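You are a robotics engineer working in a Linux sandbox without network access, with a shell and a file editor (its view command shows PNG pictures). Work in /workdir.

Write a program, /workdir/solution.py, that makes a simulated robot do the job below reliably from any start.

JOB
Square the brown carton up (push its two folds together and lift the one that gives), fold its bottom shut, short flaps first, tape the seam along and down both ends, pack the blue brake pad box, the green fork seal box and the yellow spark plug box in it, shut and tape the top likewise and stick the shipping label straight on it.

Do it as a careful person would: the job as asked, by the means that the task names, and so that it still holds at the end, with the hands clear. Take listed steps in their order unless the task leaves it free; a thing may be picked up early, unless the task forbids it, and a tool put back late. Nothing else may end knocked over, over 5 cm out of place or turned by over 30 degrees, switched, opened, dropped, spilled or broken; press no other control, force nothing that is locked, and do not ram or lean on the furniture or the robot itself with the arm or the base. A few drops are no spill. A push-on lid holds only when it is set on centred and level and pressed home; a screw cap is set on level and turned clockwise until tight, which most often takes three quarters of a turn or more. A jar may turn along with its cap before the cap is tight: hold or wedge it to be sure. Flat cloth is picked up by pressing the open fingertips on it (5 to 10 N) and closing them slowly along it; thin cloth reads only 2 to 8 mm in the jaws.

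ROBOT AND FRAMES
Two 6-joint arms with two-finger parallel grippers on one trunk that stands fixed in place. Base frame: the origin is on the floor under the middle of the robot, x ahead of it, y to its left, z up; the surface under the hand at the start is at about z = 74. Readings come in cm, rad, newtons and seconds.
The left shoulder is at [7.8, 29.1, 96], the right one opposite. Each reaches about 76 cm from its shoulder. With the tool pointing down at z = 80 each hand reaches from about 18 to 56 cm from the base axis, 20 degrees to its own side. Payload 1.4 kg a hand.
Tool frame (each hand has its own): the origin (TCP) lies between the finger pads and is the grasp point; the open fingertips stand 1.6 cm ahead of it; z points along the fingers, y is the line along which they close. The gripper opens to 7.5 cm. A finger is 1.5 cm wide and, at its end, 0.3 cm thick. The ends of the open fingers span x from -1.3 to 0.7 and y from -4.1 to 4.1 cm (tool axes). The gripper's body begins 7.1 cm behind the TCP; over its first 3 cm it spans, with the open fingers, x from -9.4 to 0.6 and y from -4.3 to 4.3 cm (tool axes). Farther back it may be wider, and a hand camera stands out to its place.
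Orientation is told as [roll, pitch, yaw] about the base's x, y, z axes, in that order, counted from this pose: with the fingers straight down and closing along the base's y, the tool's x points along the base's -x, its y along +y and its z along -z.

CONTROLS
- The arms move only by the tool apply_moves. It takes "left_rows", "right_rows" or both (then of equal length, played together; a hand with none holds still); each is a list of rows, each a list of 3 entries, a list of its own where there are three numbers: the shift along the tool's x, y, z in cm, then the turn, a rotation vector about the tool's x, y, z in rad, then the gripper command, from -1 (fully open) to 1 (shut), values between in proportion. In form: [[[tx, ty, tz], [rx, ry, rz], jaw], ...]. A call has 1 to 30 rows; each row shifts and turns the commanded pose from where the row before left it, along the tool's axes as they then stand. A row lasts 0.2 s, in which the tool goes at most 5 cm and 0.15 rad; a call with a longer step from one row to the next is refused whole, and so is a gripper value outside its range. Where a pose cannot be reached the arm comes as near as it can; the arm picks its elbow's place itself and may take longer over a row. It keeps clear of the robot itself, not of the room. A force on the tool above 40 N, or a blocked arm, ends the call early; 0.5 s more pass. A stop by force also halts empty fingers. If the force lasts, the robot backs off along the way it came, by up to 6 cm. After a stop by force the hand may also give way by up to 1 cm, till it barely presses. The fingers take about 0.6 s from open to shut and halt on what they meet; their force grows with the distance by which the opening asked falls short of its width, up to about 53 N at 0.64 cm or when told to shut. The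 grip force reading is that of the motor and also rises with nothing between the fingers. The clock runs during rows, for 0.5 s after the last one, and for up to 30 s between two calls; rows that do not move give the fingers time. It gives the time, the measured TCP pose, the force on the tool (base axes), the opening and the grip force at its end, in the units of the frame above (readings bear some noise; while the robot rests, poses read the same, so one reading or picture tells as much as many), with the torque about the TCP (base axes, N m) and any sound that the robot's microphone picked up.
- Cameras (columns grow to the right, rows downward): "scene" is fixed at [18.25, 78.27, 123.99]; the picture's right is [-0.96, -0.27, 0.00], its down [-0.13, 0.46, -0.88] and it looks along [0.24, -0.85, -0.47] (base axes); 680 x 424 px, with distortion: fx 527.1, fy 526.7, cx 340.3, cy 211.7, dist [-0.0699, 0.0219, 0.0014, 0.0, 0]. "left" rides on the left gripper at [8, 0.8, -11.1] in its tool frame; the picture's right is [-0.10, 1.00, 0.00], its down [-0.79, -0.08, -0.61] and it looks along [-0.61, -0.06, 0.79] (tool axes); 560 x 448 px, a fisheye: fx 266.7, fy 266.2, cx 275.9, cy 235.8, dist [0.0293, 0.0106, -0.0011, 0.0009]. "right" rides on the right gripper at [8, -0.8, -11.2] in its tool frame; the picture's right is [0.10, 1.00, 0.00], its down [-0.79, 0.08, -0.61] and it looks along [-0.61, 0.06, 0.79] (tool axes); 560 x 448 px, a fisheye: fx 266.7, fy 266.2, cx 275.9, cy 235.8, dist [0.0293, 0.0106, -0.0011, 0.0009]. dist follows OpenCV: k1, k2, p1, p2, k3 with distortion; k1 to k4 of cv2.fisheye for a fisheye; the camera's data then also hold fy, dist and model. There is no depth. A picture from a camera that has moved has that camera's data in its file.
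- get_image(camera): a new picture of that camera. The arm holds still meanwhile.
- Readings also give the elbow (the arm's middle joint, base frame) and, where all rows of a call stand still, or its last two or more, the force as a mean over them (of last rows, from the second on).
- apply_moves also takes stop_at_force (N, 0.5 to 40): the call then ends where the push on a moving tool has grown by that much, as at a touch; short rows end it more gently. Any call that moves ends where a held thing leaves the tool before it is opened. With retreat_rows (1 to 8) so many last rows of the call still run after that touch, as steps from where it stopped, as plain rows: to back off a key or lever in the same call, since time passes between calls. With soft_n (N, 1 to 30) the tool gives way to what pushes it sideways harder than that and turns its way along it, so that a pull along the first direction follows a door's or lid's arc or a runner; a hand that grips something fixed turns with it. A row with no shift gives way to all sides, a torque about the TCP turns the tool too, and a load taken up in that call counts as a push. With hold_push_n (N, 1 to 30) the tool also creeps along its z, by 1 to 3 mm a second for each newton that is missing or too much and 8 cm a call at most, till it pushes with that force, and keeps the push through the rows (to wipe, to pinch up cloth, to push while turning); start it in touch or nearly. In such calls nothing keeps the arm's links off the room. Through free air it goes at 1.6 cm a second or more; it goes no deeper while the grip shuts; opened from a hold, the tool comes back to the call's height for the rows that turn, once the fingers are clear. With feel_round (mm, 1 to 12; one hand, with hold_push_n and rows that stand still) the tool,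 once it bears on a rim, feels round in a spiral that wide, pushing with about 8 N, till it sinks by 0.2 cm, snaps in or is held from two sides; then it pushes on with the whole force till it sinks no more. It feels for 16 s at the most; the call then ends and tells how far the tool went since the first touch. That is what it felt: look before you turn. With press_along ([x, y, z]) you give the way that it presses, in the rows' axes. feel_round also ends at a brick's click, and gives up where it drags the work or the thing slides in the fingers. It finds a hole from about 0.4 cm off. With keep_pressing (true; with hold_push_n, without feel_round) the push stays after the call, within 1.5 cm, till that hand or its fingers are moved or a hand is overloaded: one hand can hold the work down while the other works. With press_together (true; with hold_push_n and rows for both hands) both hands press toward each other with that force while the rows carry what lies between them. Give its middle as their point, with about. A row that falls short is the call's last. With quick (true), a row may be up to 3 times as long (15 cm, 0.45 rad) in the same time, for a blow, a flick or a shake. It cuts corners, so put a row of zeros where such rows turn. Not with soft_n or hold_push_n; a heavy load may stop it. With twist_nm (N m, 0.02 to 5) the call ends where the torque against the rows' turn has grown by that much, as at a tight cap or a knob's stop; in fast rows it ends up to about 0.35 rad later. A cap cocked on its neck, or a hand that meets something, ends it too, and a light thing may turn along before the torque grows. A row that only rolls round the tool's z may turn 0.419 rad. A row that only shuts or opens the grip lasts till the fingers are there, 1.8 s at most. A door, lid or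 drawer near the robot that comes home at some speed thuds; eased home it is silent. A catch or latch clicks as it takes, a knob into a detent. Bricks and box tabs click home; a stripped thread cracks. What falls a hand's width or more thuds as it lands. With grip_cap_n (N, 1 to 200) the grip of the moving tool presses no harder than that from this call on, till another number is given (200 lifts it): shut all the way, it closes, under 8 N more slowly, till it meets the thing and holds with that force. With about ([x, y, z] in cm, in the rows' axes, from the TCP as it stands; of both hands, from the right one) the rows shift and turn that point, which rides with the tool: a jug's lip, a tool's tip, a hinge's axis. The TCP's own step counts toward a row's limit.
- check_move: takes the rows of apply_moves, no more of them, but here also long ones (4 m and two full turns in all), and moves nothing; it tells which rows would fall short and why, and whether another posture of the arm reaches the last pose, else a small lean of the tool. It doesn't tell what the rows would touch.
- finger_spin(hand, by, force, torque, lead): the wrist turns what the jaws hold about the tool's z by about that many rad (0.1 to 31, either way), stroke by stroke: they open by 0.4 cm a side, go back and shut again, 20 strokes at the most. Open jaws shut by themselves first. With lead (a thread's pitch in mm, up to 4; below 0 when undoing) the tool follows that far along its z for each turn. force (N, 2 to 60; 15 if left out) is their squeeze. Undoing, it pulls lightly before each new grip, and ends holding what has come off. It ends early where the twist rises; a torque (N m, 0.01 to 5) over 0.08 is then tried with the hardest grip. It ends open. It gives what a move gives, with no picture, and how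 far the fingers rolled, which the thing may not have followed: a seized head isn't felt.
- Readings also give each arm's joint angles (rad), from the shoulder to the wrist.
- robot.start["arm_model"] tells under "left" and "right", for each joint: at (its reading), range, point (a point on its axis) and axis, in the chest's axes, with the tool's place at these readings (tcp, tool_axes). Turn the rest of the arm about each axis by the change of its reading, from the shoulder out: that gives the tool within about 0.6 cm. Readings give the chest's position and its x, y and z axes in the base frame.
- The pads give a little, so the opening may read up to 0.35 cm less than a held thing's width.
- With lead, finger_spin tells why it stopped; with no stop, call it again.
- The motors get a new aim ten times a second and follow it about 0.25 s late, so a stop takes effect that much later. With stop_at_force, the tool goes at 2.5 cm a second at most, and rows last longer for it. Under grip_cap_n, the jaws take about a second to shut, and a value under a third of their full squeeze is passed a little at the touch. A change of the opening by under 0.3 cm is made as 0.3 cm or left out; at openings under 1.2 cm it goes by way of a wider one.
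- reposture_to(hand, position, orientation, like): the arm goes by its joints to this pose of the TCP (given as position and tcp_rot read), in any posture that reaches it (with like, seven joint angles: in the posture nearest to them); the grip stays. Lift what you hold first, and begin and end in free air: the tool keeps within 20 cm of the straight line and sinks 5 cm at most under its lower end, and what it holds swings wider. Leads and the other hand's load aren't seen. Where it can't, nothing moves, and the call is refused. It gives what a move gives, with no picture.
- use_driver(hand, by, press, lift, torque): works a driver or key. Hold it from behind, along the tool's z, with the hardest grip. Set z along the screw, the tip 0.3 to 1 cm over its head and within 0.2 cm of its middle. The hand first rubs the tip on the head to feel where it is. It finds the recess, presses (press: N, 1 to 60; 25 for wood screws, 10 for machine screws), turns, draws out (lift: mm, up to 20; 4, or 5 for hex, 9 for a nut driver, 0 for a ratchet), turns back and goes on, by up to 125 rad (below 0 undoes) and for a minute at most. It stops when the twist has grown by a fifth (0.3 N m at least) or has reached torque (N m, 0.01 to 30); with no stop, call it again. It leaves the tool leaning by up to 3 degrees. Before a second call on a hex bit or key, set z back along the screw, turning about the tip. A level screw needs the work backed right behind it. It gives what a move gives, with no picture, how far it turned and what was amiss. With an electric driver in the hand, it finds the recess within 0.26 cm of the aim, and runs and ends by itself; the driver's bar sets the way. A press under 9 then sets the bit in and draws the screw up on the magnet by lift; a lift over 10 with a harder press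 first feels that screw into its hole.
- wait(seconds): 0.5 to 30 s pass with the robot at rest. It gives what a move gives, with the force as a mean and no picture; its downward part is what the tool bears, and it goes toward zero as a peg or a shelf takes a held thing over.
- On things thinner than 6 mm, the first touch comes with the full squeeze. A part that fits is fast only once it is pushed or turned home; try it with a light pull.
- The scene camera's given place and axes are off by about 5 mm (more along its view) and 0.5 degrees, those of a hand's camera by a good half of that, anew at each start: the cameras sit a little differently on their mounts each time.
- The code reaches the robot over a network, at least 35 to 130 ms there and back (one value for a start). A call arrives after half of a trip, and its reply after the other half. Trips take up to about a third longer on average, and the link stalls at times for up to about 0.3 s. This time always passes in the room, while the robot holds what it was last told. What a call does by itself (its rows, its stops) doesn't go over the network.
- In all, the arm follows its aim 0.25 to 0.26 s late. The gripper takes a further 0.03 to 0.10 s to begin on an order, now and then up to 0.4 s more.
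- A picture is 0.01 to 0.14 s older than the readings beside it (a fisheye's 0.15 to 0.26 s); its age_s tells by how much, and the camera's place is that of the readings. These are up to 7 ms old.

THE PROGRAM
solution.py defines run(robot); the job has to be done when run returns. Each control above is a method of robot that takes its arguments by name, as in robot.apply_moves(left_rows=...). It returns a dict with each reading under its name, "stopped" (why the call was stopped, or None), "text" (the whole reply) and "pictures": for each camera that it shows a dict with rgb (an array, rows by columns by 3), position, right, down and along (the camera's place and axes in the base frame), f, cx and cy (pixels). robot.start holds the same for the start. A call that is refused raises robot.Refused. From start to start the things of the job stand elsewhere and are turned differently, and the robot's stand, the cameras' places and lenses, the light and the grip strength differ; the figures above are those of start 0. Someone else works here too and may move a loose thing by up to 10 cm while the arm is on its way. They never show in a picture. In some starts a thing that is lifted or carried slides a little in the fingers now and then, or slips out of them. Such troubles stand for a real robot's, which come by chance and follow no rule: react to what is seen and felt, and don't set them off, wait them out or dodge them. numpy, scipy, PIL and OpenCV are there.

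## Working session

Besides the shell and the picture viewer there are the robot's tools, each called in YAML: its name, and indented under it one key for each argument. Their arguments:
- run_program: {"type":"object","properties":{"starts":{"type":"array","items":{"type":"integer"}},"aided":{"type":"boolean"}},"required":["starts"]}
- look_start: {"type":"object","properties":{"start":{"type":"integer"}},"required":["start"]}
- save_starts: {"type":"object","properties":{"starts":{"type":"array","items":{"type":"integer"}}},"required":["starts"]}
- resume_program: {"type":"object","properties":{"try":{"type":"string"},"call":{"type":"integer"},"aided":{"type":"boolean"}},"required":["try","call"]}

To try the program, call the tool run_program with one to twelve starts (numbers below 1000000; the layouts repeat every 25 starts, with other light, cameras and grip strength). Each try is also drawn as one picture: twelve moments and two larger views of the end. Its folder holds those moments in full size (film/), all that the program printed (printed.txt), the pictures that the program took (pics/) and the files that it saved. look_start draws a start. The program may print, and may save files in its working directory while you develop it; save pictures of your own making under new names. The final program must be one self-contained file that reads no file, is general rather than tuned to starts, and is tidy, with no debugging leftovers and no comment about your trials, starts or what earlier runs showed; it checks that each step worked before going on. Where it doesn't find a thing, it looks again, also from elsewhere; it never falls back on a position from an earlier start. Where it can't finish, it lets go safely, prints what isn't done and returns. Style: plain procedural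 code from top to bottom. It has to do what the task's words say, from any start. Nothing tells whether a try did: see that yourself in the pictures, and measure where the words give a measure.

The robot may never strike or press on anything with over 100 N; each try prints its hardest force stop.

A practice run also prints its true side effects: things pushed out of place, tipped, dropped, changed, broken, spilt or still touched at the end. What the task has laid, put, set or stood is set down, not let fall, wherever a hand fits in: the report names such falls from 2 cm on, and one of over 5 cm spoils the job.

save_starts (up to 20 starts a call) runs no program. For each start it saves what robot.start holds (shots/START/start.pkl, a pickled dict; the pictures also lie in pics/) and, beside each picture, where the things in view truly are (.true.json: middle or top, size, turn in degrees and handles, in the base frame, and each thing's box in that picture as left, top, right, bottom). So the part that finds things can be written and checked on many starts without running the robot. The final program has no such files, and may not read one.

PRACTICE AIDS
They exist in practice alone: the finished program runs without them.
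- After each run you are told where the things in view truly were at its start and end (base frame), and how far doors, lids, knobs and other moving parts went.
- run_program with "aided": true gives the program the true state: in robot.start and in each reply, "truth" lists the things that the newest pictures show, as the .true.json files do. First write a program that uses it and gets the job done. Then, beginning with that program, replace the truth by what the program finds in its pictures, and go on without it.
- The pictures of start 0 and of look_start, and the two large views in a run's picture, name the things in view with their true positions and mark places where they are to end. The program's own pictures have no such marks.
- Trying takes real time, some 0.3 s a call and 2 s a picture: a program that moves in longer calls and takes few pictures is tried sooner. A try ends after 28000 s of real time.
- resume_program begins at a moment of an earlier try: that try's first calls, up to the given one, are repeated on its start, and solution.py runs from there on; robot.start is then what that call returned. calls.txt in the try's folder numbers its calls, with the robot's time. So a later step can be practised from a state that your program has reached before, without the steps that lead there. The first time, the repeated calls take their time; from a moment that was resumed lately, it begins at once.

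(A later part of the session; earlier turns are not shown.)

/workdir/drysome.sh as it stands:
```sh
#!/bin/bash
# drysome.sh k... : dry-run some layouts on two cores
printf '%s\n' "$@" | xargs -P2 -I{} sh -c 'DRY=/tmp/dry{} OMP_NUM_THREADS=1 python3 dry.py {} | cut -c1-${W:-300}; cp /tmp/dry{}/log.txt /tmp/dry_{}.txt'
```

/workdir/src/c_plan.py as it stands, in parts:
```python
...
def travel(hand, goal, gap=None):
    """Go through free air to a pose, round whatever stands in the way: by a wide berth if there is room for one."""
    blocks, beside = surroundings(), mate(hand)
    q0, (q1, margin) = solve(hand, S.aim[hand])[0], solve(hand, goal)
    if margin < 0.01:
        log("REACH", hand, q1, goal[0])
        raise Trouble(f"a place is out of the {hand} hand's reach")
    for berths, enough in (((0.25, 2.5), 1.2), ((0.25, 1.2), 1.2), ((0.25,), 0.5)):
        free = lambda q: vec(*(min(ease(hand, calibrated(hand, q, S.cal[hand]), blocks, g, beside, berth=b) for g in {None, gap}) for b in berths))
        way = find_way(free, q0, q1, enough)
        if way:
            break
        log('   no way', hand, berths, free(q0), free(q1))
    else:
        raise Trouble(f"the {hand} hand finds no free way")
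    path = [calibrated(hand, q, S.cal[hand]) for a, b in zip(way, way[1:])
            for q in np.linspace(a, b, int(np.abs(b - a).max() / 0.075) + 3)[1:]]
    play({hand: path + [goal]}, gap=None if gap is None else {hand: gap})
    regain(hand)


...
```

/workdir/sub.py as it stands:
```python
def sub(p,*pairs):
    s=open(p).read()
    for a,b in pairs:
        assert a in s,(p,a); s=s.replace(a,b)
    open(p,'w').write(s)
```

```bash
cd /workdir && cat src/f_flaps.py src/g_tape.py
```

```text
# ---------------------------------------------------------------- folding the flaps

def hinge(flap):
    """The middle of an upper flap's hinge, and the direction into the carton there."""
    c, A, s = panels(STAND, *S.shape)[3 * flap]
    return c + s[0] * EZ, A[:, 2]


def carton_with(angles):
    return panels(S.place, *with_flaps(S.shape, angles))


def note_flaps(angles):
    note_carton(S.place, with_flaps(S.shape, angles))


def on_short_flap(flap, r, angle):
    """The place on a short flap at r from its hinge, a little toward the robot from its middle."""
    middle, inward = hinge(flap)
    return middle + r * (inward * sin(angle) + EZ * cos(angle)) - 3 * EX


def straddle(angle):
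    return np.interp(angle, (12, 75, 90, 123, 135, 152), (1.5, 7.2, 7.2, 6.4, 3.8, 2.1))


def plan_astride(flap, keys, blocks_at, beside_at=None):
    """The right hand's route, by the angle of a short flap, with one fingertip on that flap and the other outside its wall."""
    inward = hinge(flap)[1]
    left = np.sign(inward[1])

    def pose_at(x, angle):
        lean = np.clip(x[1], np.interp(angle, (60, 123), (-15, 5)), 20)
        R = tool(heading(left * inward) - np.interp(angle, (30, 70), (102, 90)), x[0] + np.interp(angle, (-15, 50), (10, 0)), 0, left * lean)
        tip = on_short_flap(flap, np.interp(angle, (50, 90, 123, 135, 152), (5.8, 5.2, 5.7, 4.5, 3.6)), angle)
        return world(at(tip, R, TIP + left * straddle(angle) / 2 * EY))

    return plan("fold a short flap", "right", pose_at, keys, blocks_at, straddle, [(10, 12)], (12, 8), beside_at)


def crimp(route, limit):
    """Take a short flap down into the carton and pinch it toward its wall, so that it springs back to about level."""
    for angle in (106, 123, 135, limit):
        move(v=0.6, n=4, right=route(angle), gap=dict(right=straddle(angle)), push=dict(right=-2.3 * EZ), lenient=2); th('k%d' % angle)
        if norm(miss("right")) > 2.2:
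            raise Trouble("a short flap does not give")
    rest(10)


def uncrimp(route):
    move(n=5, right=route(123), gap=dict(right=straddle(123)), push=dict(right=np.zeros(3)), lenient=2)
    move(v=1, right=route(90), gap=dict(right=straddle(90)), lenient=2)
    move(v=1, right=shifted(route(90), 4 * EZ)); th('free')


def push_short_flaps(limit, low=125):
    """Push both short flaps over at once, so that the carton is pushed neither away nor askew, and crimp the right one."""
    to_work((LEFT, RIGHT) if any(S.shape[2]) else ())
    flaps, start, fixed = dict(left=LEFT, right=RIGHT), S.shape[2], surroundings("carton")
    blocks_at = lambda angle: fixed + carton_with({LEFT: np.clip(angle, 0, low), RIGHT: max(angle, 0)})

    def left_pose(x, angle):
        out = EZ * sin(angle) - hinge(LEFT)[1] * cos(angle)
        place = on_short_flap(LEFT, np.interp(angle, (0, 60, 120), (5.4, 6, 5.5)), angle) + out * BOARD / 2
        return world(fingertips(place, out, tool(x[0] - 90, x[1] + np.interp(angle, (0, 60, 128), (82, 55, 38)), x[2])))

    routes = dict(left=plan("fold a short flap", "left", left_pose, (low, 100, 70, 50, 30, -15), blocks_at, lambda angle: 0,
                            [(0, 0, 0), (0, 0, 70), (0, 0, -70)], (12, 8, 35), lambda angle: None))
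    routes["right"] = plan_astride(RIGHT, (limit, 123, 90, 65, 40, -15), blocks_at, lambda angle: figure("left", routes["left"](min(angle, low)), 0))
    bent_to = lambda hand, t: t + start[flaps[hand]] * np.clip(1 - t / low, 0, 1)

    def bend(a, b, *hands):
        forces = {h: 3.0 * (way(*hinge(flaps[h])[1]) * cos(bent_to(h, b)) - EZ * sin(bent_to(h, b))) for h in hands}
        paths = {h: [routes[h](bent_to(h, t)) for t in np.linspace(a, b, int((b - a) / 4) + 2)[1:]] for h in hands}
        play(paths, forces, {h: straddle(bent_to(h, b)) for h in hands if h == "right"}, lenient=1); th('a%d' % b)
        if any(miss(h) @ unit(forces[h]) < -2.5 or norm(miss(h)) > 3.5 for h in hands):
            raise Trouble("a short flap does not give")
        note_flaps({flaps[h]: max(start[flaps[h]], 0.58 * bent_to(h, b)) for h in hands})

    approach("right", routes["right"](bent_to("right", -15)), straddle(bent_to("right", -15)), TIP + 2 * EY)
    approach("left", routes["left"](bent_to("left", -15)), 0)
    confirm()
    for a, b in itertools.pairwise((-15, 0, 12, 30, 52, 75, 90)):
        bend(a, b, *HANDS)
    bend(90, low, "left")
    crimp(routes["right"], limit)
    play(dict(left=[routes["left"](t) for t in np.linspace(low, 45, 14)[1:]]), dict(left=np.zeros(3)))
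    uncrimp(routes["right"])
    note_flaps({RIGHT: 92})
    survey((LEFT, RIGHT))
    if min(S.shape[2][LEFT], S.shape[2][RIGHT]) < 52:
        raise Trouble("a short flap has sprung back")


def crimp_left_flap(limit):
    to_work()
    travel("left", PARK["left"])
    fixed = surroundings("carton")
    route = plan_astride(LEFT, (limit, 123, 90), lambda angle: fixed + carton_with({LEFT: angle}))
    approach("right", shifted(route(90), 4 * EZ), straddle(90), TIP - 3 * EY)
    confirm()
    move(v=0.6, right=route(90), push=dict(right=-2.3 * EZ)); th('a90')
    crimp(route, limit)
    uncrimp(route)
    note_flaps({LEFT: 92})


def crease(flap, limit=84):
    """Pinch a long flap's left end and turn it about its hinge, bearing down on the carton meanwhile."""
    to_work((FAR, NEAR))
    start = S.shape[2][flap]
    if start > 36:
        return

    def pose_at(x, angle, back=0.0):
        middle, inward = hinge(flap)
        return world(swung(at(middle + x[1] * EY + x[2] * EZ, tool(-90, x[0]), back * EZ), middle, np.cross(EZ, inward), angle))

    fixed, blocks = surroundings("carton"), S.room["carton"]
    c, A, s = blocks[3 * (2 - flap) + 2]

    def judge(x):
        yield min(10.6 - x[1], x[1] - 9.2, 6.7 - x[2], x[2] - 4.0) * 2
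        for angle, back in ((limit, 0), (60, 0), (start, 4.5), (start, 0), (40, 0), (47, 4.5)):
            near = fixed + [(c, A, s + (1, 0.4, 0.3))] + (blocks[::3] if angle < 70 else [])
            yield 2 * ease("left", pose_at(x, angle, back), near, 3.0 if back else 0.3, touching=True)

    x = decide("crease a long flap", judge, (76, 9.9, 5.4), (12, 0.4, 0.6), -0.6)
    make_room("left", pose_at(x, start), pose_at(x, limit))
    approach("left", pose_at(x, start, 4.5), 3.5)
    confirm()
    move(v=1, left=pose_at(x, start))
    settle("left")
    if not shut("left", 200, 0.1, 0.8):
        raise Trouble("a long flap is not between the fingers")
    p, R = S.aim["left"]
    S.push["left"] = (np.zeros(3), R.T @ (world((hinge(flap)[0] + x[1] * EY, R))[0] - p))
    stay("left", push=dict(left=bearable("left", (p, R), -6 * EZ, 4.5))); th('pinch', ['left'])
    for a, b in itertools.pairwise(np.linspace(start, limit, 6)):
        play(dict(left=[pose_at(x, t) for t in np.linspace(a, b, 6)[1:]]), lenient=2); th('a%d' % b, ['left'])
        if miss("left")[2] > 1.4:
            break
    rest(8)
    play(dict(left=[pose_at(x, t) for t in np.linspace(b, 47, 8)[1:]]), dict(left=S.push["left"][0] / 2), lenient=1); th('back', ['left'])
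    stay("left", push=dict(left=np.zeros(3))); th('light', ['left'])
    stay("left", gap=dict(left=3.0))
    move(v=1, left=pose_at(x, 47, 4.5)); th('free', ['left'])
    note_flaps({flap: 46})
    survey(loose=(FAR, NEAR))
    if S.shape[2][flap] < 36:
        raise Trouble("a long flap has sprung back")


def fold_flaps(limit):
    attempt(push_short_flaps, limit)
    attempt(crimp_left_flap, limit)
    attempt(crease, NEAR)
    attempt(crease, FAR)


# ---------------------------------------------------------------- the tape gun

# The gun is carried about in a grip from behind the handle, but taping needs the reverse grip.
HANDLE = vec(-19.5, 3.2, 0)
WORK_GRIP = (HANDLE, tool(180, -20))
ROLLER, GUN_HIGH = 1.15, TABLE + 2.9
END = LONG / 2 + BOARD + ROLLER
BEAR, NONE = 2.4, (0, 0, 0)


def gripping(gun, grip, up=0.0):
    return within(gun, *grip[0]) + up * EZ, gun[1] @ grip[1]


def in_tool(grip, points):
    return (points - grip[0]) @ grip[1]


def note_gun(x):
    S.spot["gun"], S.room["gun"] = x, carried(upright(*x, GUN_HIGH), GUN)


def seek_gun(x, y):
    """Look for the gun round a place, from elsewhere if need be."""
    S.room.pop("gun", None)
    for turned, reach in ((0, 15), (30, 20), (-20, 24)):
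        zone = corners(block((x - reach, x + reach), (y - 0.8 * reach, y + 0.8 * reach), (GUN_HIGH, GUN_HIGH)))
        found = find_gun([watch("right", zone, reach, 12 + reach, turned)], around(x, y, reach + 18))
        if found is not None:
            return note_gun(found)
    raise Trouble("the tape gun was not found")


def locate_gun():
    seek_gun(*within(upright(*S.spot["gun"], 0), -14, 5, 0)[:2])


def hold_gun(grip):
    S.grip = grip
    carry("right", "gun", in_tool(grip, filled([corners(b) for b in GUN], 2.0)), (4.5, in_tool(grip, vec(-13, 4.5, 0))))
    S.push["right"] = (S.push["right"][0], in_tool(grip, np.zeros(3)))


def take_gun(grip):
    approach("right", gripping(upright(*S.spot["gun"], GUN_HIGH), grip, 6), OPEN)
    cam = look("right")
    x, share = refine([cam], [hued(cam, RED, 17)], GUN_RED, S.spot["gun"], GUN_HIGH)
    log("gun again", x - S.spot["gun"], share)
    if share < 0.35:
        raise Trouble("the tape gun has moved")
    gun = upright(*x, GUN_HIGH)
    move(v=1, right=gripping(gun, grip))
    settle("right")
    if not shut("right", 200, 1.5, 2.8):
        raise Trouble("the tape gun's handle is not between the fingers")
    del S.room["gun"]
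    S.spot.setdefault("home", x)
    hold_gun(grip)
    move(v=1, right=gripping(gun, grip, 3)); th('gun', ['right'])


def check_grip():
    """See by its red hub how far the gun has slid in the fingers."""
    cam, (p, R) = look("right"), pose("right")
    Q = R @ S.grip[1].T
    build = lambda x: (carried((p - Q @ (S.grip[0] + (x[0], 0, x[1])), Q), GUN_RED[1:]), [cam])
    x, shares = fit(build, (0, 0), np.zeros(2), (1, 1), [hued(cam, RED, 17)], (40, 25, 12, 6, 4, 4), 0.4)
    log("grip", x, shares)
    if shares[0] > 0.3:
        hold_gun((S.grip[0] + (x[0], 0, x[1]), S.grip[1]))
    if opening("right") < 1.5 or shares[0] <= 0.3 or np.any(np.abs(S.grip[0] - HANDLE) > (2.5, 1, 0.9)):
        raise Trouble("the tape gun has slipped in the fingers")


def put_gun(x):
    gun, grip = upright(*x, GUN_HIGH), S.grip
    travel("right", gripping(gun, grip, 3))
    settle("right")
    S.push["right"] = (np.zeros(3), S.load["right"][1])
    move(v=0.5, right=gripping(gun, grip), push=dict(right=-5 * EZ)); th('put', ['right'])
    carry("right", None)
    S.push["right"] = (np.zeros(3), TIP)
    stay("right", n=5, gap=dict(right=OPEN))
    move(v=2, right=gripping(gun, grip, 6))
    note_gun(x)


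def move_gun(x):
    """Take the gun from behind and set it down at x, y and heading."""
    if not S.thing["right"]:
        locate_gun()
        grip, blocks = lambda p: (HANDLE - max(p[1], 0) * EX, tool(0, p[0])), surroundings("gun")
        ways = list(itertools.product((upright(*S.spot["gun"], GUN_HIGH), upright(*x, GUN_HIGH)), (6, 0)))
        take_gun(grip(decide("take the gun", lambda p: (ease("right", gripping(gun, grip(p), up), blocks, OPEN) for gun, up in ways), (20, 0), (12, 1))))
    put_gun(x)
    locate_gun()
    if norm(S.spot["gun"][:2] - x[:2]) > 3 or abs(wrap(S.spot["gun"][2] - x[2])) > 8:
        raise Trouble("the tape gun does not lie where it was put")


def gun_rest(flat):
    """A place for the gun out of the carton's way, where it can be taken in either grip."""
    base, blocks = lying(*flat, 2), surroundings("gun", "carton", "table")
    busy = [(within(base, 0, -18, 0), base[1], vec(14, 8, 9))] + [(*upright(*S.spot[k], TABLE), vec(17, 13, 9)) for k in ("work", "turning")]
    points = filled([corners(b) for b in GUN], 3.0)

    def spot(x):
        return vec(*within(upright(*x, 0), *-HANDLE)[:2], x[2])

    def judge(x):
        gun = upright(*spot(x), GUN_HIGH)
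        feet = gun[0] + corners(*GUN[:2]) @ gun[1].T
        yield min(feet[:, 0].min() - (flat[0] - 15), feet[:, 1].min() - (flat[1] - 63)) / 2
        yield clearance(gun[0] + points @ gun[1].T, busy + blocks).min() / 4
        for grip, up in itertools.product(((HANDLE, tool(0, 30)), WORK_GRIP), (0, 6)):
            yield ease("right", gripping(gun, grip, up), blocks, OPEN)

    return spot(decide("set the gun down", judge, (flat[0] - 11, flat[1] - 50, 30), (5, 5, 15)))


# ---------------------------------------------------------------- taping

def taping(along, high, lean):
    """The tool's pose with the roller's axis this far along the seam and this high over the carton's top."""
    u, v = -EZ * cos(lean) - EY * sin(lean), EZ * sin(lean) - EY * cos(lean)
    return world(gripping((along * EY + (TOP + high) * EZ, np.column_stack([u, v, np.cross(u, v)])), S.grip))


def roll(*legs, may_part=False):
    """Take the roller through legs (along, high, lean, force, rows). Where it presses, the left hand, if it is on the carton,
    bears down hard meanwhile. Gives the number of times that the tape was heard to pay out."""
    path, forces = [S.aim["right"]], [S.push["right"][0]]
    for along, high, lean, force, n in legs:
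        path += line(path[-1], taping(along, high, lean), n)
        forces += list(np.linspace(forces[-1], way(*force), n + 1)[1:])
    S.heard, light = [], S.push["left"][0]
    if np.any(light) and norm(forces, axis=1).max() > 3:
        hard = light * np.interp(range(len(path) + 7), (-1, 3, len(path) + 2, len(path) + 6), (1, BEAR, BEAR, 1))[:, None]
        play(dict(left=[S.aim["left"]], right=path[:1] * 3 + path + path[-1:] * 4),
             dict(left=hard, right=np.array(forces[:1] * 3 + forces + forces[-1:] * 4)), lenient=1)
    else:
        play(dict(right=path[1:]), dict(right=np.array(forces[1:])), lenient=1)
    G = world((np.zeros(3), np.eye(3)))[1]
    log('roll', legs[-1][:3], G.T @ miss("right"), np.round(G.T @ S.last['right_contact_force']), G.T @ miss("left"), truth().get('brown carton', {}).get('centre'), trail('left'))
    if "snap" in S.heard and not may_part:
        raise Trouble("the tape parted too soon")
    return S.heard.count("rip")


def tape_end(side, lean, start, stop):
    """Roll the tape onto an end wall between two depths, and note by the roller where the wall then stands."""
    for force in (5.5, 7):
        roll((side * (END + 0.8), -start, lean, NONE, 4))
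        settle("right")
        push, along = vec(0, -side * force, 0), side * END
        taken = roll((along, -start, lean, NONE, 2), (along, -start, lean, push, 3), (along, -stop, lean, push, 10), (along, -stop, lean, 2.2 * unit(push), 3), may_part=True)
        note_carton(shifted(S.place, way(0, miss("right") @ way(0, 1, 0), 0)), S.shape)
        roll((along + side * 0.8, -stop, lean, NONE, 4), may_part=True)
        if taken:
            return
    raise Trouble("the tape does not take on an end of the carton")


def press_shut():
    """Press both long flaps down with the left hand astride the seam."""
    pose_at = lambda x, high: world(at(vec(0, 5, TOP + high), tool(-90, x[0]), TIP))
    blocks = surroundings("carton") + carton_with({FAR: 90, NEAR: 90})
    x = decide("press the flaps shut", lambda x: (ease("left", pose_at(x, high), blocks, OPEN, touching=True) for high in (0, 7)), (25,), (8,))
    approach("left", pose_at(x, 7), OPEN)
    confirm()
    move(v=1, left=pose_at(x, 3.8))
    force = bearable("left", pose_at(x, 0), -9 * EZ)
    move(v=0.4, left=pose_at(x, 1.5), gap=dict(left=6), push=dict(left=0.8 * force), lenient=2); th('p2', ['left'])
    move(v=0.4, left=pose_at(x, 0), gap=dict(left=4.5), push=dict(left=force), lenient=2); th('p3', ['left']); log('force', force)


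def lift_left():
    stay("left", push=dict(left=np.zeros(3)))
    move(v=1, left=shifted(S.aim["left"], 4 * EZ - S.aim["left"][1][:, 2]))
    travel("left", PARK["left"])


def steady(tail, lean):
    """Bear on the top beyond the seam with the flanks of the left fingers, leaving the left end free for the gun."""
    pose_at = lambda x, high=0: fingertips(world((vec(x[2], x[3], TOP + high), np.eye(3)))[0], EZ, tool(x[0], x[1]), 2.5)
    guns = [figure("right", taping(*a, lean)) for a in ((END + 1, -tail), (END + 1, ROLLER + 0.6), (END, -1), (9, ROLLER))]
    blocks = surroundings()

    def judge(x):
        yield (6.4 - x[2]) / 0.8
        yield (9.5 - x[3]) / 2
        yield (x[1] - 62) / 10
        for gun in guns:
            yield ease("left", pose_at(x), blocks, 2.5, gun, True)
            yield ease("left", leading("left", pose_at(x), -8 * BEAR * EZ), ROBOT, 2.5, [part[gun[2] != 1] for part in gun[:2]])
        yield ease("left", pose_at(x, 4), blocks, 2.5, mate("left"), True)

    x = decide("steady the carton", judge, (heading(way(0, -1, 0)) - 35, 76, 5.3, 7), (20, 8, 1, 3))
    approach("left", pose_at(x, 4), 2.5)
    confirm(2.5)
    move(v=0.5, left=pose_at(x), push=dict(left=bearable("left", pose_at(x), -9 * EZ)), lenient=2); th('steady')


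def tape(tail, lean=45):
    """Run the gun's roller up the right end, along the seam and down the left end, and pull away to part the tape."""
    if S.thing["right"]:
        put_gun(S.spot["rest"])
    to_work((FAR, NEAR))
    locate_gun()
    take_gun(WORK_GRIP)
    travel("right", taping(-END - 4, -tail, 0))
    press_shut()
    check_grip()
    tape_end(-1, 0, tail, 1.2); th('end', ['left'])
    if miss("left")[2] > 1.3:
        raise Trouble("the long flaps do not shut")
    roll((-END - 0.8, ROLLER + 0.8, 0, NONE, 5), (-10, ROLLER + 0.8, 0, NONE, 6))
    settle("right")
    down = (0, 0, -6)
    if roll((-10, ROLLER, 0, down, 4), (-2.5, ROLLER, 0, down, 13)) < 2:
        raise Trouble("the tape does not take on the seam")
    note_flaps({FAR: 90, NEAR: 90})
    lift_left()
    roll((4, ROLLER, 25, down, 13)); th('top')
    steady(tail, lean)
    check_grip()
    if not roll((10.2, ROLLER, lean, down, 13), (10.2, ROLLER + 0.7, lean, NONE, 3)):
        raise Trouble("the tape does not take on the seam")
    roll((END + 0.8, ROLLER + 0.7, lean, NONE, 6))
    tape_end(1, lean, 1.2, tail + 0.3); th('end')
    lift_left()
    S.heard = []
    move(v=1, right=taping(END + 10, 1 - tail, lean)); th('cut')
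    if "snap" not in S.heard:
        raise Trouble("the tape was not heard to part")
    put_gun(S.spot["rest"])
    survey((FAR, NEAR))
    if min(S.shape[2][FAR], S.shape[2][NEAR]) < 80:
        raise Trouble("the tape does not hold the flaps shut")
    note_flaps({FAR: 90, NEAR: 90})
```

```bash
cd /workdir && cat src/h_pack.py src/i_label.py src/y_run.py
```

```text
# ---------------------------------------------------------------- packing

# The hand just fits the carton, so each box is gripped off its middle and has its own place on the floor.
# Grip: the tool's pitch, and how far the box's middle is ahead of the fingertips.
# Place: of the fingertips across and along the carton and over its floor, and the hand's lean.
GRIPS = {"blue": (3, 3.5), "green": (-12, -2.7), "yellow": (-5, 1.5)}
PLACES = {"blue": (3.0, -1.2, 2.2, 13), "green": (2.8, 1.9, 2.7, 14), "yellow": (-2.1, 0.2, 2.4, 3)}
FLOOR = TABLE + 0.8


def note_label(x):
    S.spot["label"], S.room["feeder"] = x, carried(upright(*x, 0), [block((-3.5, 8.6), (-6, 6), (TABLE, LABEL_HIGH))])
    S.room["label"] = carried(upright(*x, LABEL_HIGH), [block((-5.8, 0), (-3.9, 3.9), (-0.3, 0.1))])


def seek_supplies(x, y):
    """Find the tray and the label's feeder round a place."""
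    tray = label = None
    for how in ((14, 32, 20), (10, 34, 50), (18, 30, -10)):
        cams = [watch("left", corners(block((x - 16, x + 20), (y - 14, y + 14), (TABLE, TABLE + 4))), *how)]
        tray = tray or find_tray(cams, around(x, y, 30))
        label = find_label(cams, around(x + 12, y, 26)) if label is None else label
        if tray is not None and label is not None:
            S.room["tray"], S.room["boxes"] = [tray], [(tray[0] + EZ, tray[1], tray[2] + (-1.5, -1.5, 1))]
            return note_label(label)
    raise Trouble("the tray and the label were not both found")


def footing(x):
    """The axes of a box at x, y and heading, on the tray or on the bench."""
    return upright(*x, TRAY_FLOOR if clearance(vec(*x[:2], TRAY_FLOOR)[None], S.room["tray"])[0] < 0 else TABLE)


def note_box(name, x, size):
    S.spot[name], S.size[name], S.room[name] = x, size, [(*shifted(footing(x), size[2] / 2 * EZ), size / 2)]


def seek_box(name):
    """Look for a box where it should lie, then farther afield. Its neighbours are noted too."""
    x, y = S.spot.get(name, S.room["tray"][0][0])[:2]
    near, unseen = "left" if y > -8 else "right", list(BOXES)[list(BOXES).index(name):]
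    for hand, reach, turned in ((near, 10, 0), (near, 14, 35), (other(near), 16, 0), (near, 22, -30), (near, 22, 10)):
        travel(other(hand), PARK[other(hand)])
        cam = watch(hand, corners(block((x - reach, x + reach), (y - reach, y + reach), (TABLE, TABLE))), 10, 15 + reach / 2, turned)
        for each, found in [(each, find_box(cam, each, around(x, y, reach + 14))) for each in unseen]:
            if found:
                note_box(each, *found)
                unseen.remove(each)
        if name not in unseen and all(each in S.room for each in unseen):
            return S.room.pop("boxes", None)
    if name in unseen:
        raise Trouble(f"the {name} box was not found")


def holding(x, grip, up=0.0):
    return at(within(footing(x), -grip[1], 0, 1.2 + up), tool(x[2], grip[0]), TIP)


def box_gap(name):
    return min(OPEN, S.size[name][1] + 2.2)


def facing(hand, name, x, grip):
    """How freely a hand grips a box at x, y and heading from its better end, and the heading for that."""
    blocks, ends = surroundings(name, "tray", "boxes"), (vec(*x), x + vec(0, 0, 180))
    return max(((min(ease(hand, holding(x, grip, up), blocks, box_gap(name)) for up in (0, 5)), x) for x in ends), key=lambda end: end[0])


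def take_box(hand, name, grip):
    was = facing(hand, name, S.spot[name], grip)[1]
    make_room(hand, holding(was, grip, 5), holding(was, grip))
    approach(hand, holding(was, grip, 5), box_gap(name))
    find = lambda cam: find_box(cam, name, around(*was[:2], 12), footing(was)[0][2])
    x, size = find(look(hand)) or find(watch(hand, corners(*S.room[name]), 14, 13, 20)) or (None, None)
    if x is None or size[1] != S.size[name][1] or norm(x[:2] - was[:2]) > 2 or abs(wrap(x[2] - was[2], 180)) > 15:
        raise Trouble(f"the {name} box has moved")
    x[2] = was[2] + wrap(x[2] - was[2], 180); log('again', x - was)
    note_box(name, x, size)
    travel(hand, holding(x, grip, 5), box_gap(name))
    for up in (size[2] - 0.4, 0):
        move(v=0.8, **{hand: holding(x, grip, up)})
        if miss(hand)[2] > 0.9:
            raise Trouble(f"a finger has come down on the {name} box")
        settle(hand)
    if not shut(hand, 30, size[1] - 0.6, size[1] + 0.4):
        raise Trouble(f"the {name} box is not between the fingers")
    (p, R), S.grip = holding(x, grip), grip
    points = (filled([corners(*S.room.pop(name))], 1.5) - p) @ R
    carry(hand, name, points, (BOXES[name][2], points.mean(0)))
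    move(v=1, **{hand: holding(x, grip, 5)}); th('box', [hand]); log(*[(k, t['centre'], t.get('yaw'), t.get('tilt')) for k, t in truth().items() if name in k])
    settle(hand)


def stopover(hand, name, grip):
    """Where a hand can set a box down so that the right hand can take it for packing, and how freely."""
    size, things = S.size[name], [b for each, blocks in S.room.items() if each not in ("table", "tray", name) for b in blocks]
    edge, (tray, axes, half) = corners(*S.room["table"])[:, 0].min(), S.room["tray"][0]
    blocks = surroundings("tray", name)

    def judge(x):
        points = within(footing(x), 0, 0, 0.5) + np.array([(a, b, 0) for a in (-1, -0.3, 0.3, 1) for b in (-1, 1)]) * size / 2 @ footing(x)[1].T
        out = (np.abs((points - tray) @ axes) - half)[:, :2].max(1)
        yield max(out.min() - 1, -out.max() - 1) / 1.2
        yield (points[:, 0].min() - edge - 4) / 2
        yield (clearance(points, things).min() - 1) / 1.5
        yield min(ease(hand, holding(x, grip, up), blocks, box_gap(name), touching=True) for up in (0.5, 5)) + 0.3
        yield facing("right", name, x, GRIPS[name])[0]

    seeds = [vec(*tray[:2], 0) + offset for offset in ((-2, -7, -20), (-4, -18, -20), (-8, -16, -70))]
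    seeds += [vec(*S.place[0][:2], 0) + offset for offset in ((-2, -26, -20), (-8, -20, -50)) if hand == "right"]
    return max((choose(judge, seed, (5, 5, 25), 300, 0.05) for seed in seeds), key=lambda found: found[1])


def hand_on(hand, name):
    x, worst = stopover(hand, name, S.grip); log('hand on', x, worst)
    if worst < -0.2:
        raise Trouble(f"there is no room to set the {name} box down")
    make_room(hand, holding(x, S.grip, 4))
    approach(hand, holding(x, S.grip, 4))
    move(v=0.5, **{hand: holding(x, S.grip)}, push={hand: -1.5 * EZ}); th('put', [hand])
    if miss(hand)[2] > 1.3:
        S.room["hindrance"] = [(*footing(x), S.size[name] / 2)]
        raise Trouble(f"the {name} box has come down on something")
    carry(hand, None)
    note_box(name, x, S.size[name])
    stay(hand, n=4, push={hand: np.zeros(3)}, gap={hand: box_gap(name)})
    move(v=1.5, **{hand: holding(x, S.grip, 5)})


def stowing(name, high):
    """The right hand's pose with its fingertips this high over the carton's floor, on the way to a box's place."""
    across, along, _, lean = PLACES[name]
    across, lean = (np.interp(high, (5, 10), ends) for ends in ((across, 1.8), (lean, 13)))
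    return world(at(vec(across, along, FLOOR + high - S.place[0][2]), rot(EY, -lean) @ tool(-90, GRIPS[name][0]), TIP))


def is_packed(name):
    """Does the carton's floor show the box's colour?"""
    floor = np.array([world((vec(a, b, -2), np.eye(3)))[0] for a in np.arange(-6.5, 7, 0.5) for b in np.arange(-10, 10.5, 0.5)])
    for back, turned in ((1, 0), (7, -60)):
        cam = watch("right", floor[::40], back, 30, turned)
        log("packed", name, [round(float(sample(paint(cam, n), project(cam, floor)).sum() / 4), 1) for n in BOXES])
        if sample(paint(cam, name), project(cam, floor)).sum() > 16:
            return True
    return False


def stow(name):
    """Lower the box into the carton and let go of it just over the floor."""
    make_room("right", stowing(name, 21))
    approach("right", stowing(name, 21))
    confirm(2.5)
    move(v=1, right=stowing(name, 20))
    settle("right")
    for top, low in ((20, 9), (9, 5), (5, PLACES[name][2])):
        play(dict(right=[stowing(name, high) for high in np.linspace(top, low, 12)[1:]])); th('in%d' % low, ['right'])
        if norm(miss("right")) > 1.5:
            play(dict(right=[stowing(name, high) for high in np.linspace(low, 21, 16)[1:]]))
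            raise Trouble("the hand does not go into the carton")
        settle("right", rounds=1)
    log(*[(k, t['centre'], t.get('yaw'), t.get('tilt')) for k, t in truth().items() if name in k])
    carry("right", None)
    stay("right", n=5, gap=dict(right=opening("right") + 0.7))
    play(dict(right=[stowing(name, high) for high in np.linspace(PLACES[name][2], 21, 20)[1:]])); th('out', ['right'])


def pack(name):
    """Put a box in the carton; where the right hand cannot take it as it lies, it is first set down elsewhere."""
    if not any(S.thing.values()):
        to_work()
        if name in S.spot and norm(S.spot[name][:2] - S.place[0][:2]) < 16 and is_packed(name):
            return
        seek_box(name)
        if facing("right", name, S.spot[name], GRIPS[name])[0] < 0.4:
            ways = {hand: choose(lambda p: [facing(hand, name, S.spot[name], (p[0], 0))[0]], (22,), (10,), 40) for hand in HANDS}
            grips = {hand: ((pitch, 0), free) for hand, ((pitch,), free) in ways.items()}
            hand = max(HANDS[::-1], key=lambda hand: grips[hand][1] if grips[hand][1] < 0 else min(0.75, grips[hand][1], stopover(hand, name, grips[hand][0])[1])); log('ways', hand, grips)
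            take_box(hand, name, grips[hand][0])
    for hand in HANDS:
        if S.thing[hand] and (hand, S.grip) != ("right", GRIPS[name]):
            hand_on(hand, name)
    if not S.thing["right"]:
        take_box("right", name, GRIPS[name])
    stow(name)
    S.spot[name] = vec(*S.place[0][:2], 0)
    if not is_packed(name):
        raise Trouble(f"the {name} box is not in the carton")



# ---------------------------------------------------------------- the label

PINCH = LABEL[0] / 2 - 1.4      # from the label's middle to the fingertips that hold it
SHEET = [(np.zeros(3), np.eye(3), vec(*LABEL, 0.02) / 2)]


def seek_label():
    x, y = S.spot["label"][:2]
    for how in ((12, 18, 0), (16, 24, 30), (16, 24, -30)):
        found = find_label([watch("left", corners(block((x - 9, x + 9), (y - 9, y + 9), (LABEL_HIGH, LABEL_HIGH))), *how)], around(x, y, 22))
        if found is not None:
            return note_label(found)
    raise Trouble("the label was not found on its feeder")


def pinching(label, by, droop, yaw):
    """The left hand's pose on a label's end: shifted, leaning down along the label, and turned from its length."""
    return at(within(label, *(by - PINCH * EX)), label[1] @ rot(EY, droop) @ tool(yaw, 90, -90), TIP)


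def take_label():
    """Pinch the label's overhanging end with the left hand and peel it up off its feeder."""
    travel("right", PARK["right"])
    seek_label()
    label, blocks = upright(*S.spot["label"], LABEL_HIGH), surroundings("label")
    pose_at = lambda x, back, up=0: pinching(label, vec(-back * cos(x[1]), -back * sin(x[1]), up), *x)
    peel = ((1, 1), (2.5, 3), (4, 6), (4, 10), (4, 15))
    x = decide("take the label", lambda x: (ease("left", pose_at(x, *a), blocks, 3.0, touching=True) for a in ((0, 0), (3.5, 0), *peel[2:])), (14, 0), (4, 14))
    approach("left", pose_at(x, 3.5), 3.0)
    move(v=0.7, left=pose_at(x, 0))
    settle("left")
    if not shut("left", 200, -0.5, 0.3):
        raise Trouble("the fingers do not close on the label")
    S.grip = x[1]
    del S.room["label"]
    carry("left", "label", vec(0, 0, 1.6) + np.array([(a, -b * 0.6, b) for a in (-4, 0, 4) for b in (3, 6, 8.5)]))
    play(dict(left=[goal for a, b in itertools.pairwise(((0, 0), *peel)) for goal in line(pose_at(x, *a), pose_at(x, *b), 5)])); lab('peeled')


def label_place():
    """The label's axes where it is to be: on the top, on the near side of the seam, with x toward the right end."""
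    return world((vec(-2.8, 0, TOP), rot(EZ, -90)))


def laying(high, back, askew=(0, 0, 0)):
    """The left hand's pose while it lays the label, which it holds this far ahead, to the left and turned."""
    return pinching(label_place(), vec(-back - askew[0], -askew[1], high), 20, S.grip - askew[2])


def sight_label():
    """See with the right hand's camera how the label hangs from the left hand."""
    tip, axes = within(label_place(), -PINCH, 0, 9), label_place()[1]

    def sheet(x):
        R = axes @ rot(EZ, x[2]) @ rot(EY, x[3])
        return carried((tip + axes @ (x[0], x[1], x[4]) + R @ (PINCH, 0, 0), R), SHEET)

    prior = vec(0, 0, 0, 30, 0)
    cam = watch("right", corners(*sheet(prior)), 4, 16)
    tip = where("left")
    x, shares = fit(lambda x: (sheet(x), [cam]), prior, prior, (0.6, 0.6, 6, 8, 0.3), [whiteness(cam)], (30, 20, 12, 7, 4, 3), 0.5)
    log("hanging", x, shares)
    if shares[0] < 0.3:
        carry("left", None)
        raise Trouble("the label is not in the fingers")
    return x[:3]


def dab(pose_at, along, force):
    move(v=1, right=pose_at(along, 1.5))
    move(v=0.5, right=pose_at(along), push=dict(right=bearable("right", pose_at(along), -force * EZ)), lenient=2); lab('dab')


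def stick_label():
    """Lay the label on the top, hold it down with the right hand while the left lets go, and press it on all along."""
    if not S.thing["left"]:
        to_work()
        take_label()
    approach("left", laying(9, 0))
    askew = sight_label()
    confirm(2.5, 0.8)
    blocks, beside = surroundings(), figure("left", laying(0.5, 0, askew), 1.2)
    pose_for = lambda x, along, high=0.0: fingertips(within(label_place(), along, 0, high), EZ, leaning(x), 3.0)
    judge = lambda x: (ease("right", pose_for(x, *a), blocks, 3.0, beside, True) for a in ((4.5, 0), (1, 0), (1, 3)))
    x = decide("press the label on", judge, (0, 0, heading(label_place()[1][:, 0])), (10, 10, 15))
    pose_at = functools.partial(pose_for, x)
    make_room("left", laying(0.5, 0, askew))
    move(v=1, left=laying(7, -3, askew))
    settle("left")
    play(dict(left=[laying(high, math.sqrt(9.9**2 - high**2) - 10, askew) for high in np.linspace(7, 0.5, 16)[1:]])); lab('laid')
    carry("left", None)
    approach("right", pose_at(4, 3), 3.0)
    for along, force in ((4, 8), (1, 14), (-1, 8), (-3, 8), (-4.8, 8), (2.5, 8), (4.8, 8)):
        dab(pose_at, along, force)
        if along == 1:
            stay("left", gap=dict(left=1.2))
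            move(v=0.3, left=laying(0.7, 5, askew)); lab('off')
            lift_left()
        move(v=0.7, n=3, right=pose_at(along, 1.5), push=dict(right=np.zeros(3)))
    move(v=2, right=pose_at(along, 6))


def check_label():
    middle, axes = label_place()
    cam = watch("right", corners(*carried(label_place(), SHEET)), 8, 18)
    x, share = refine([cam], [whiteness(cam)], SHEET, vec(*middle[:2], heading(axes[:, 0])), middle[2], (25, 15, 8, 5, 3, 3), 0.5)
    log("stuck", x - vec(*middle[:2], heading(axes[:, 0])), share)
    if share < 0.5 or abs(wrap(x[2] - heading(axes[:, 0]))) > 6:
        raise Trouble("the label is not seen to lie straight on the top")


# ---------------------------------------------------------------- the job

def get_ready():
    """Calibrate, find the things, choose places for the carton, and set the gun down out of its way."""
    flat = S.spot["flat"] = calibrate()
    x, y = flat[:2]
    note_carton(lying(*flat, 2), (2, STRAIGHT, STRAIGHT))
    S.room["table"] = [block((x - 20, 120), (-130, 80), (60, TABLE))]
    S.room["leaflet"] = [block((x + 23, 120), (y - 35, y + 30), (TABLE, TABLE + 24))]
    S.room["unseen"] = [block((x - 20, 120), (-130, 80), (TABLE, TABLE + 8))]
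    attempt(seek_supplies, x - 2, y + 30)
    attempt(seek_gun, x + 3, y - 39)
    del S.room["unseen"]
    S.spot["work"], S.spot["turning"] = free_place(max(46, x - 5), -23, 125, 18), free_place(max(44, x - 7), -18, 92, 25)
    S.spot["rest"] = gun_rest(flat); log('spots', *[f'{k} {S.spot[k].round()}' for k in ('work', 'turning', 'gun', 'rest')])
    attempt(move_gun, S.spot["rest"])


def turn_upright():
    attempt(tip_over, 0)
    stand_up()


def label_carton():
    attempt(stick_label)
    check_label()


def tidy_up():
    """Set down a box that is still held, put the gun back and draw the hands clear."""
    for hand in HANDS:
        if S.thing[hand] in BOXES:
            attempt(hand_on, hand, S.thing[hand])
    if "home" in S.spot:
        travel("left", PARK["left"])
        attempt(move_gun, S.spot["home"])
    for hand in HANDS:
        attempt(travel, hand, PARK[hand])


JOB = [("find the things", get_ready),
       ("square the carton up", lambda: attempt(square_up, itertools.cycle((1.0, 0.7, 1.3)), tries=6)),
       ("stand it on its top", stand_up),
       ("fold its bottom shut", lambda: fold_flaps(152)),
       ("tape its bottom", lambda: attempt(tape, 5.8)),
       ("turn it upright", turn_upright),
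       *((f"pack the {name} box", functools.partial(attempt, pack, name)) for name in BOXES),
       ("fold its top shut", lambda: fold_flaps(148)),
       ("tape its top", lambda: attempt(tape, 4.9)),
       ("stick the label on", label_carton)]


def run(robot):
    begin(robot)
    for k, (_, step) in enumerate(JOB):
        try:
            step()
        except (Trouble, robot.Refused) as trouble:
            print(f"Stopped, as {trouble}. Not done:", ", ".join(what for what, _ in JOB[k:]))
            let_go()
            break
    try:
        tidy_up()
    except (Trouble, robot.Refused) as trouble:
        print(f"Stopped, as {trouble}. Not done: put the tape gun back and draw the hands clear")
```

```bash
cd /workdir && cat src/z_dev.py dev/p1.py go.sh st.sh lg.sh dryall.sh; grep -h "no way" /tmp/dry_*.txt | sort | uniq -c | sort -rn | head
```

```text
# ---- development helpers
import pickle, base64
np.set_printoptions(precision=2, suppress=True, linewidth=190)


def log(*a):
    with open('log.txt', 'a') as f:
        print(*a, file=f)


class Counter:
    def __init__(s, robot, n=0):
        s.r, s.n, s.start, s.Refused = robot, n, robot.start, robot.Refused
    def __getattr__(s, k):
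        f = getattr(s.r, k)
        def g(*a, **kw):
            s.n += 1
            return f(*a, **kw)
        return g


def trail(h):
    return '%.1f/%.0f' % (norm(S.cmd[h][0] - reading(h)[0]), norm(turn_of(S.cmd[h][1].T @ reading(h)[1])))


def log_reply():
    t = [l for l in S.last['text'].split('\n') if not re.match(r'(left_|right_|time|chest|truth|left joints allow|right joints allow)', l) and l.strip()]
    t = [l for l in t if not l.startswith('stops so far')]
    if t or S.last['stopped']:
        log('   !!', getattr(S.robot, 'n', ''), [trail(h) for h in HANDS], ' | '.join(t)[:220])


def truth(reply=None):
    return {t["name"].replace('brown carton ', ''): t for t in (reply or S.last).get("truth", [])}


def th(tag, hands=HANDS, point=TIP):
    T = truth()
    c = T.get('brown carton') or dict(centre=0, yaw=0, tilt=0)
    ab = lambda k: ''.join(w[0] for w in k.split())[:2]
    log(f'{tag:7s}#{getattr(S.robot, "n", "")}', c['centre'], c['yaw'], c['tilt'], ' '.join(f"{ab(k)}={t['now']:.0f}" for k, t in sorted(T.items(), key=lambda k: k[0].split()[::-1]) if 'now' in t and abs(t['now']) > 0.6 and k not in ('back wall',) and not (k == 'right wall' and 'left wall' in T)),
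        *[f"{h[0].upper()}{where(h, point).round(1)} e{(where(h, point) - S.aim[h][0] - S.aim[h][1] @ point).round(1)} F{np.round(S.last[h + '_contact_force']).astype(int)} g{opening(h):.1f} d{trail(h)}" for h in hands])
    return (T.get('left wall') or T.get('right wall') or {}).get('now')


def checkpoint(name, **extra):
    st = {k: v for k, v in vars(S).items() if not k.startswith('__') and k not in ('robot', 'last')}
    pickle.dump((S.robot.n, st, extra), open(f'ck_{name}.pkl', 'wb'))
    log('checkpoint', name, 'call', S.robot.n)


def restore(robot):
    n, st, extra = pickle.loads(base64.b64decode(CHECKPOINT))
    for k, v in st.items():
        setattr(S, k, v)
    S.robot, S.last = Counter(robot, n), robot.start
    return extra


def shot(name, tag):
    cam = look(name)
    pickle.dump({k: v for k, v in cam.items() if k not in ('tint',)} | {'free': cam['free'].astype(np.uint8), 'hand': {h: pose(h) for h in HANDS}, 'white': S.white.get(name), 'truth': truth()}, open(f'p_{tag}.pkl', 'wb'))
    cv2.imwrite(f'p_{tag}.png', cam['rgb'][:, :, ::-1])
    return cam


def keep(cam, tag):
    pickle.dump({k: v for k, v in cam.items() if k not in ('tint',)} | {'free': cam['free'].astype(np.uint8), 'hand': {h: pose(h) for h in HANDS}, 'white': S.white.get(cam['name']), 'truth': truth(), 'cal': dict(S.cal)}, open(f'p_{tag}.pkl', 'wb'))
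    cv2.imwrite(f'p_{tag}.png', cam['rgb'][:, :, ::-1])


def dev_carton(place, shape):
    T = truth(); B = panels(place, *shape)
    walls = np.array([t['centre'] for k, t in T.items() if re.fullmatch(r'\w+ wall|brown carton', k)])
    if not len(walls): return ()
    mine = np.array([b[0] for b in B[::3]]); d = cdist(walls, mine)
    return 'err', (mine[d.argmin(1)] - walls).mean(0), 'spread %.2f' % np.std(mine[d.argmin(1)] - walls, axis=0).max(), 'sq', (T.get('left wall') or T.get('right wall') or {}).get('now')


_look = look
def look(name):
    cam = _look(name)
    meta = {k: v for k, v in cam.items() if k not in ('tint', 'rgb', 'free')} | dict(
        free=np.packbits(cam['free'] > 0.5), png=cv2.imencode('.png', cam['rgb'], [cv2.IMWRITE_PNG_COMPRESSION, 1])[1], white=S.white.get(name), truth=truth(), hand={h: pose(h) for h in HANDS}, n=getattr(S.robot, 'n', 0),
        state={k: getattr(S, k) for k in ('cal', 'room', 'spot', 'place', 'shape', 'thing', 'grip')}, gaps={h: opening(h) for h in HANDS})
    with open('cams.pkl', 'ab') as f:
        pickle.dump(meta, f)
    return cam


def lab(tag, hands=HANDS):
    log(f'{tag:7s}#{S.robot.n}', *[f"{h[0].upper()}{where(h).round(1)} e{miss(h).round(1)} F{np.round(S.last[h + '_contact_force']).astype(int)} g{opening(h):.1f}" for h in hands],
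        *[f"{t['centre']} yaw {t['yaw']} tilt {t['tilt']} {t['foot_top_z']}" for k, t in truth().items() if k == 'shipping label'], truth().get('brown carton', {}).get('centre'))

NAMES = 'ready square stand folded taped upright blue green yellow topfolded toptaped label home'.split()


def run(robot):
    todo = dict(zip(NAMES, [s for _, s in JOB] + [tidy_up])); names = NAMES
    if 'CHECKPOINT' in globals():
        restore(robot); names = names[names.index(FROM) + 1:]
    else:
        begin(Counter(robot))
    for name in names:
        try:
            todo[name]()
        except Trouble as t:
            log('FAILED', name, t); print('FAILED', name, t); return
        checkpoint(name)
        if name == globals().get('STOP'): return
#!/bin/bash
# go.sh [run/ck_name.pkl | -] [stop] [extra dev files]
ck=$1; stop=$2; shift 2
if [ "$ck" = "-" ]; then ./mk.sh dev/p1.py "$@"; else f=$(ls runs/${ck%%:*}*/ck_${ck##*:}.pkl | head -1); ./mk.sh -c $f dev/p1.py "$@"; echo "FROM = '${ck##*:}'" >> solution.py; dirname $f; fi
echo "STOP = '$stop'" >> solution.py
#!/bin/bash
# st.sh RUN : stages and troubles of each try
for d in runs/$1_*; do echo -n "${d#*_start}: "; grep "TROUBLE\|FAILED\|checkpoint" $d/log.txt | sed 's/checkpoint //; s/ call [0-9]*//; s/TROUBLE /!/; s/; the commanded.*//; s/a move was stopped in //' | cut -c1-75 | tr '\n' ';'; echo; done
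#!/bin/bash
# lg.sh run [from-pattern] [lines]
f=$(ls -d runs/$1* | head -1)/log.txt
if [ -n "$2" ]; then sed -n "/$2/,\$p" $f; else cat $f; fi | sed 's/  */ /g; s/\[ /[/g; s/ \]/]/g' | cut -c1-${W:-190} | head -${3:-70}
#!/bin/bash
# dry-run all layouts on two cores
(for k in $(seq 0 2 24); do DRY=/tmp/dryA OMP_NUM_THREADS=1 python3 dry.py $k; cp /tmp/dryA/log.txt /tmp/dry_$k.txt; done > /tmp/dA.txt 2>&1) &
(for k in $(seq 1 2 23); do DRY=/tmp/dryB OMP_NUM_THREADS=1 python3 dry.py $k; cp /tmp/dryB/log.txt /tmp/dry_$k.txt; done > /tmp/dB.txt 2>&1) &
wait; cat /tmp/dA.txt /tmp/dB.txt | cut -c1-${W:-330}
     15    no way right (0.25, 2.5) [1.5  0.84] [1.5 1.2]
      1    no way left (0.25, 2.5) [1.5 1.2] [1.5  0.79]
      1    no way left (0.25, 2.5) [1.5  1.06] [1.5 1.2]
      1    no way left (0.25, 2.5) [1.5  0.91] [1.5 1.2]
```

```bash
cd /workdir && python3 - <<'E'
from sub import sub
sub('src/c_plan.py', ("(((0.25, 2.5), 1.2), ((0.25, 1.2), 1.2), ((0.25,), 0.5))", "(((0.25, 2.5), 1.15), ((0.25, 1.2), 1.15), ((0.25,), 0.5))"))
E
./go.sh - home; time W=160 timeout 570 ./drysome.sh 7 8 11 12; grep -h "no way" /tmp/dry_{7,8,11,12}.txt | sort | uniq -c | sort -rn | head
```

```text
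8 ok 538 cpu 65 []
7 ok 547 cpu 96 ['plan fold a short flap 0.41 -15:[15, 13] 40:[16, 3] 65:[15, 3] 90:[12, 4] 123:[11, 5] 152:[11, 7]']
11 ok 526 cpu 89 ['decide steady the carton [-78.74  76.97   6.07   6.48] 0.37']
12 ok 549 cpu 85 []
      1    no way left (0.25, 2.5) [1.42 1.2 ] [1.05 0.63]
real	3m1.388s
user	5m34.014s
sys	0m0.278s
```

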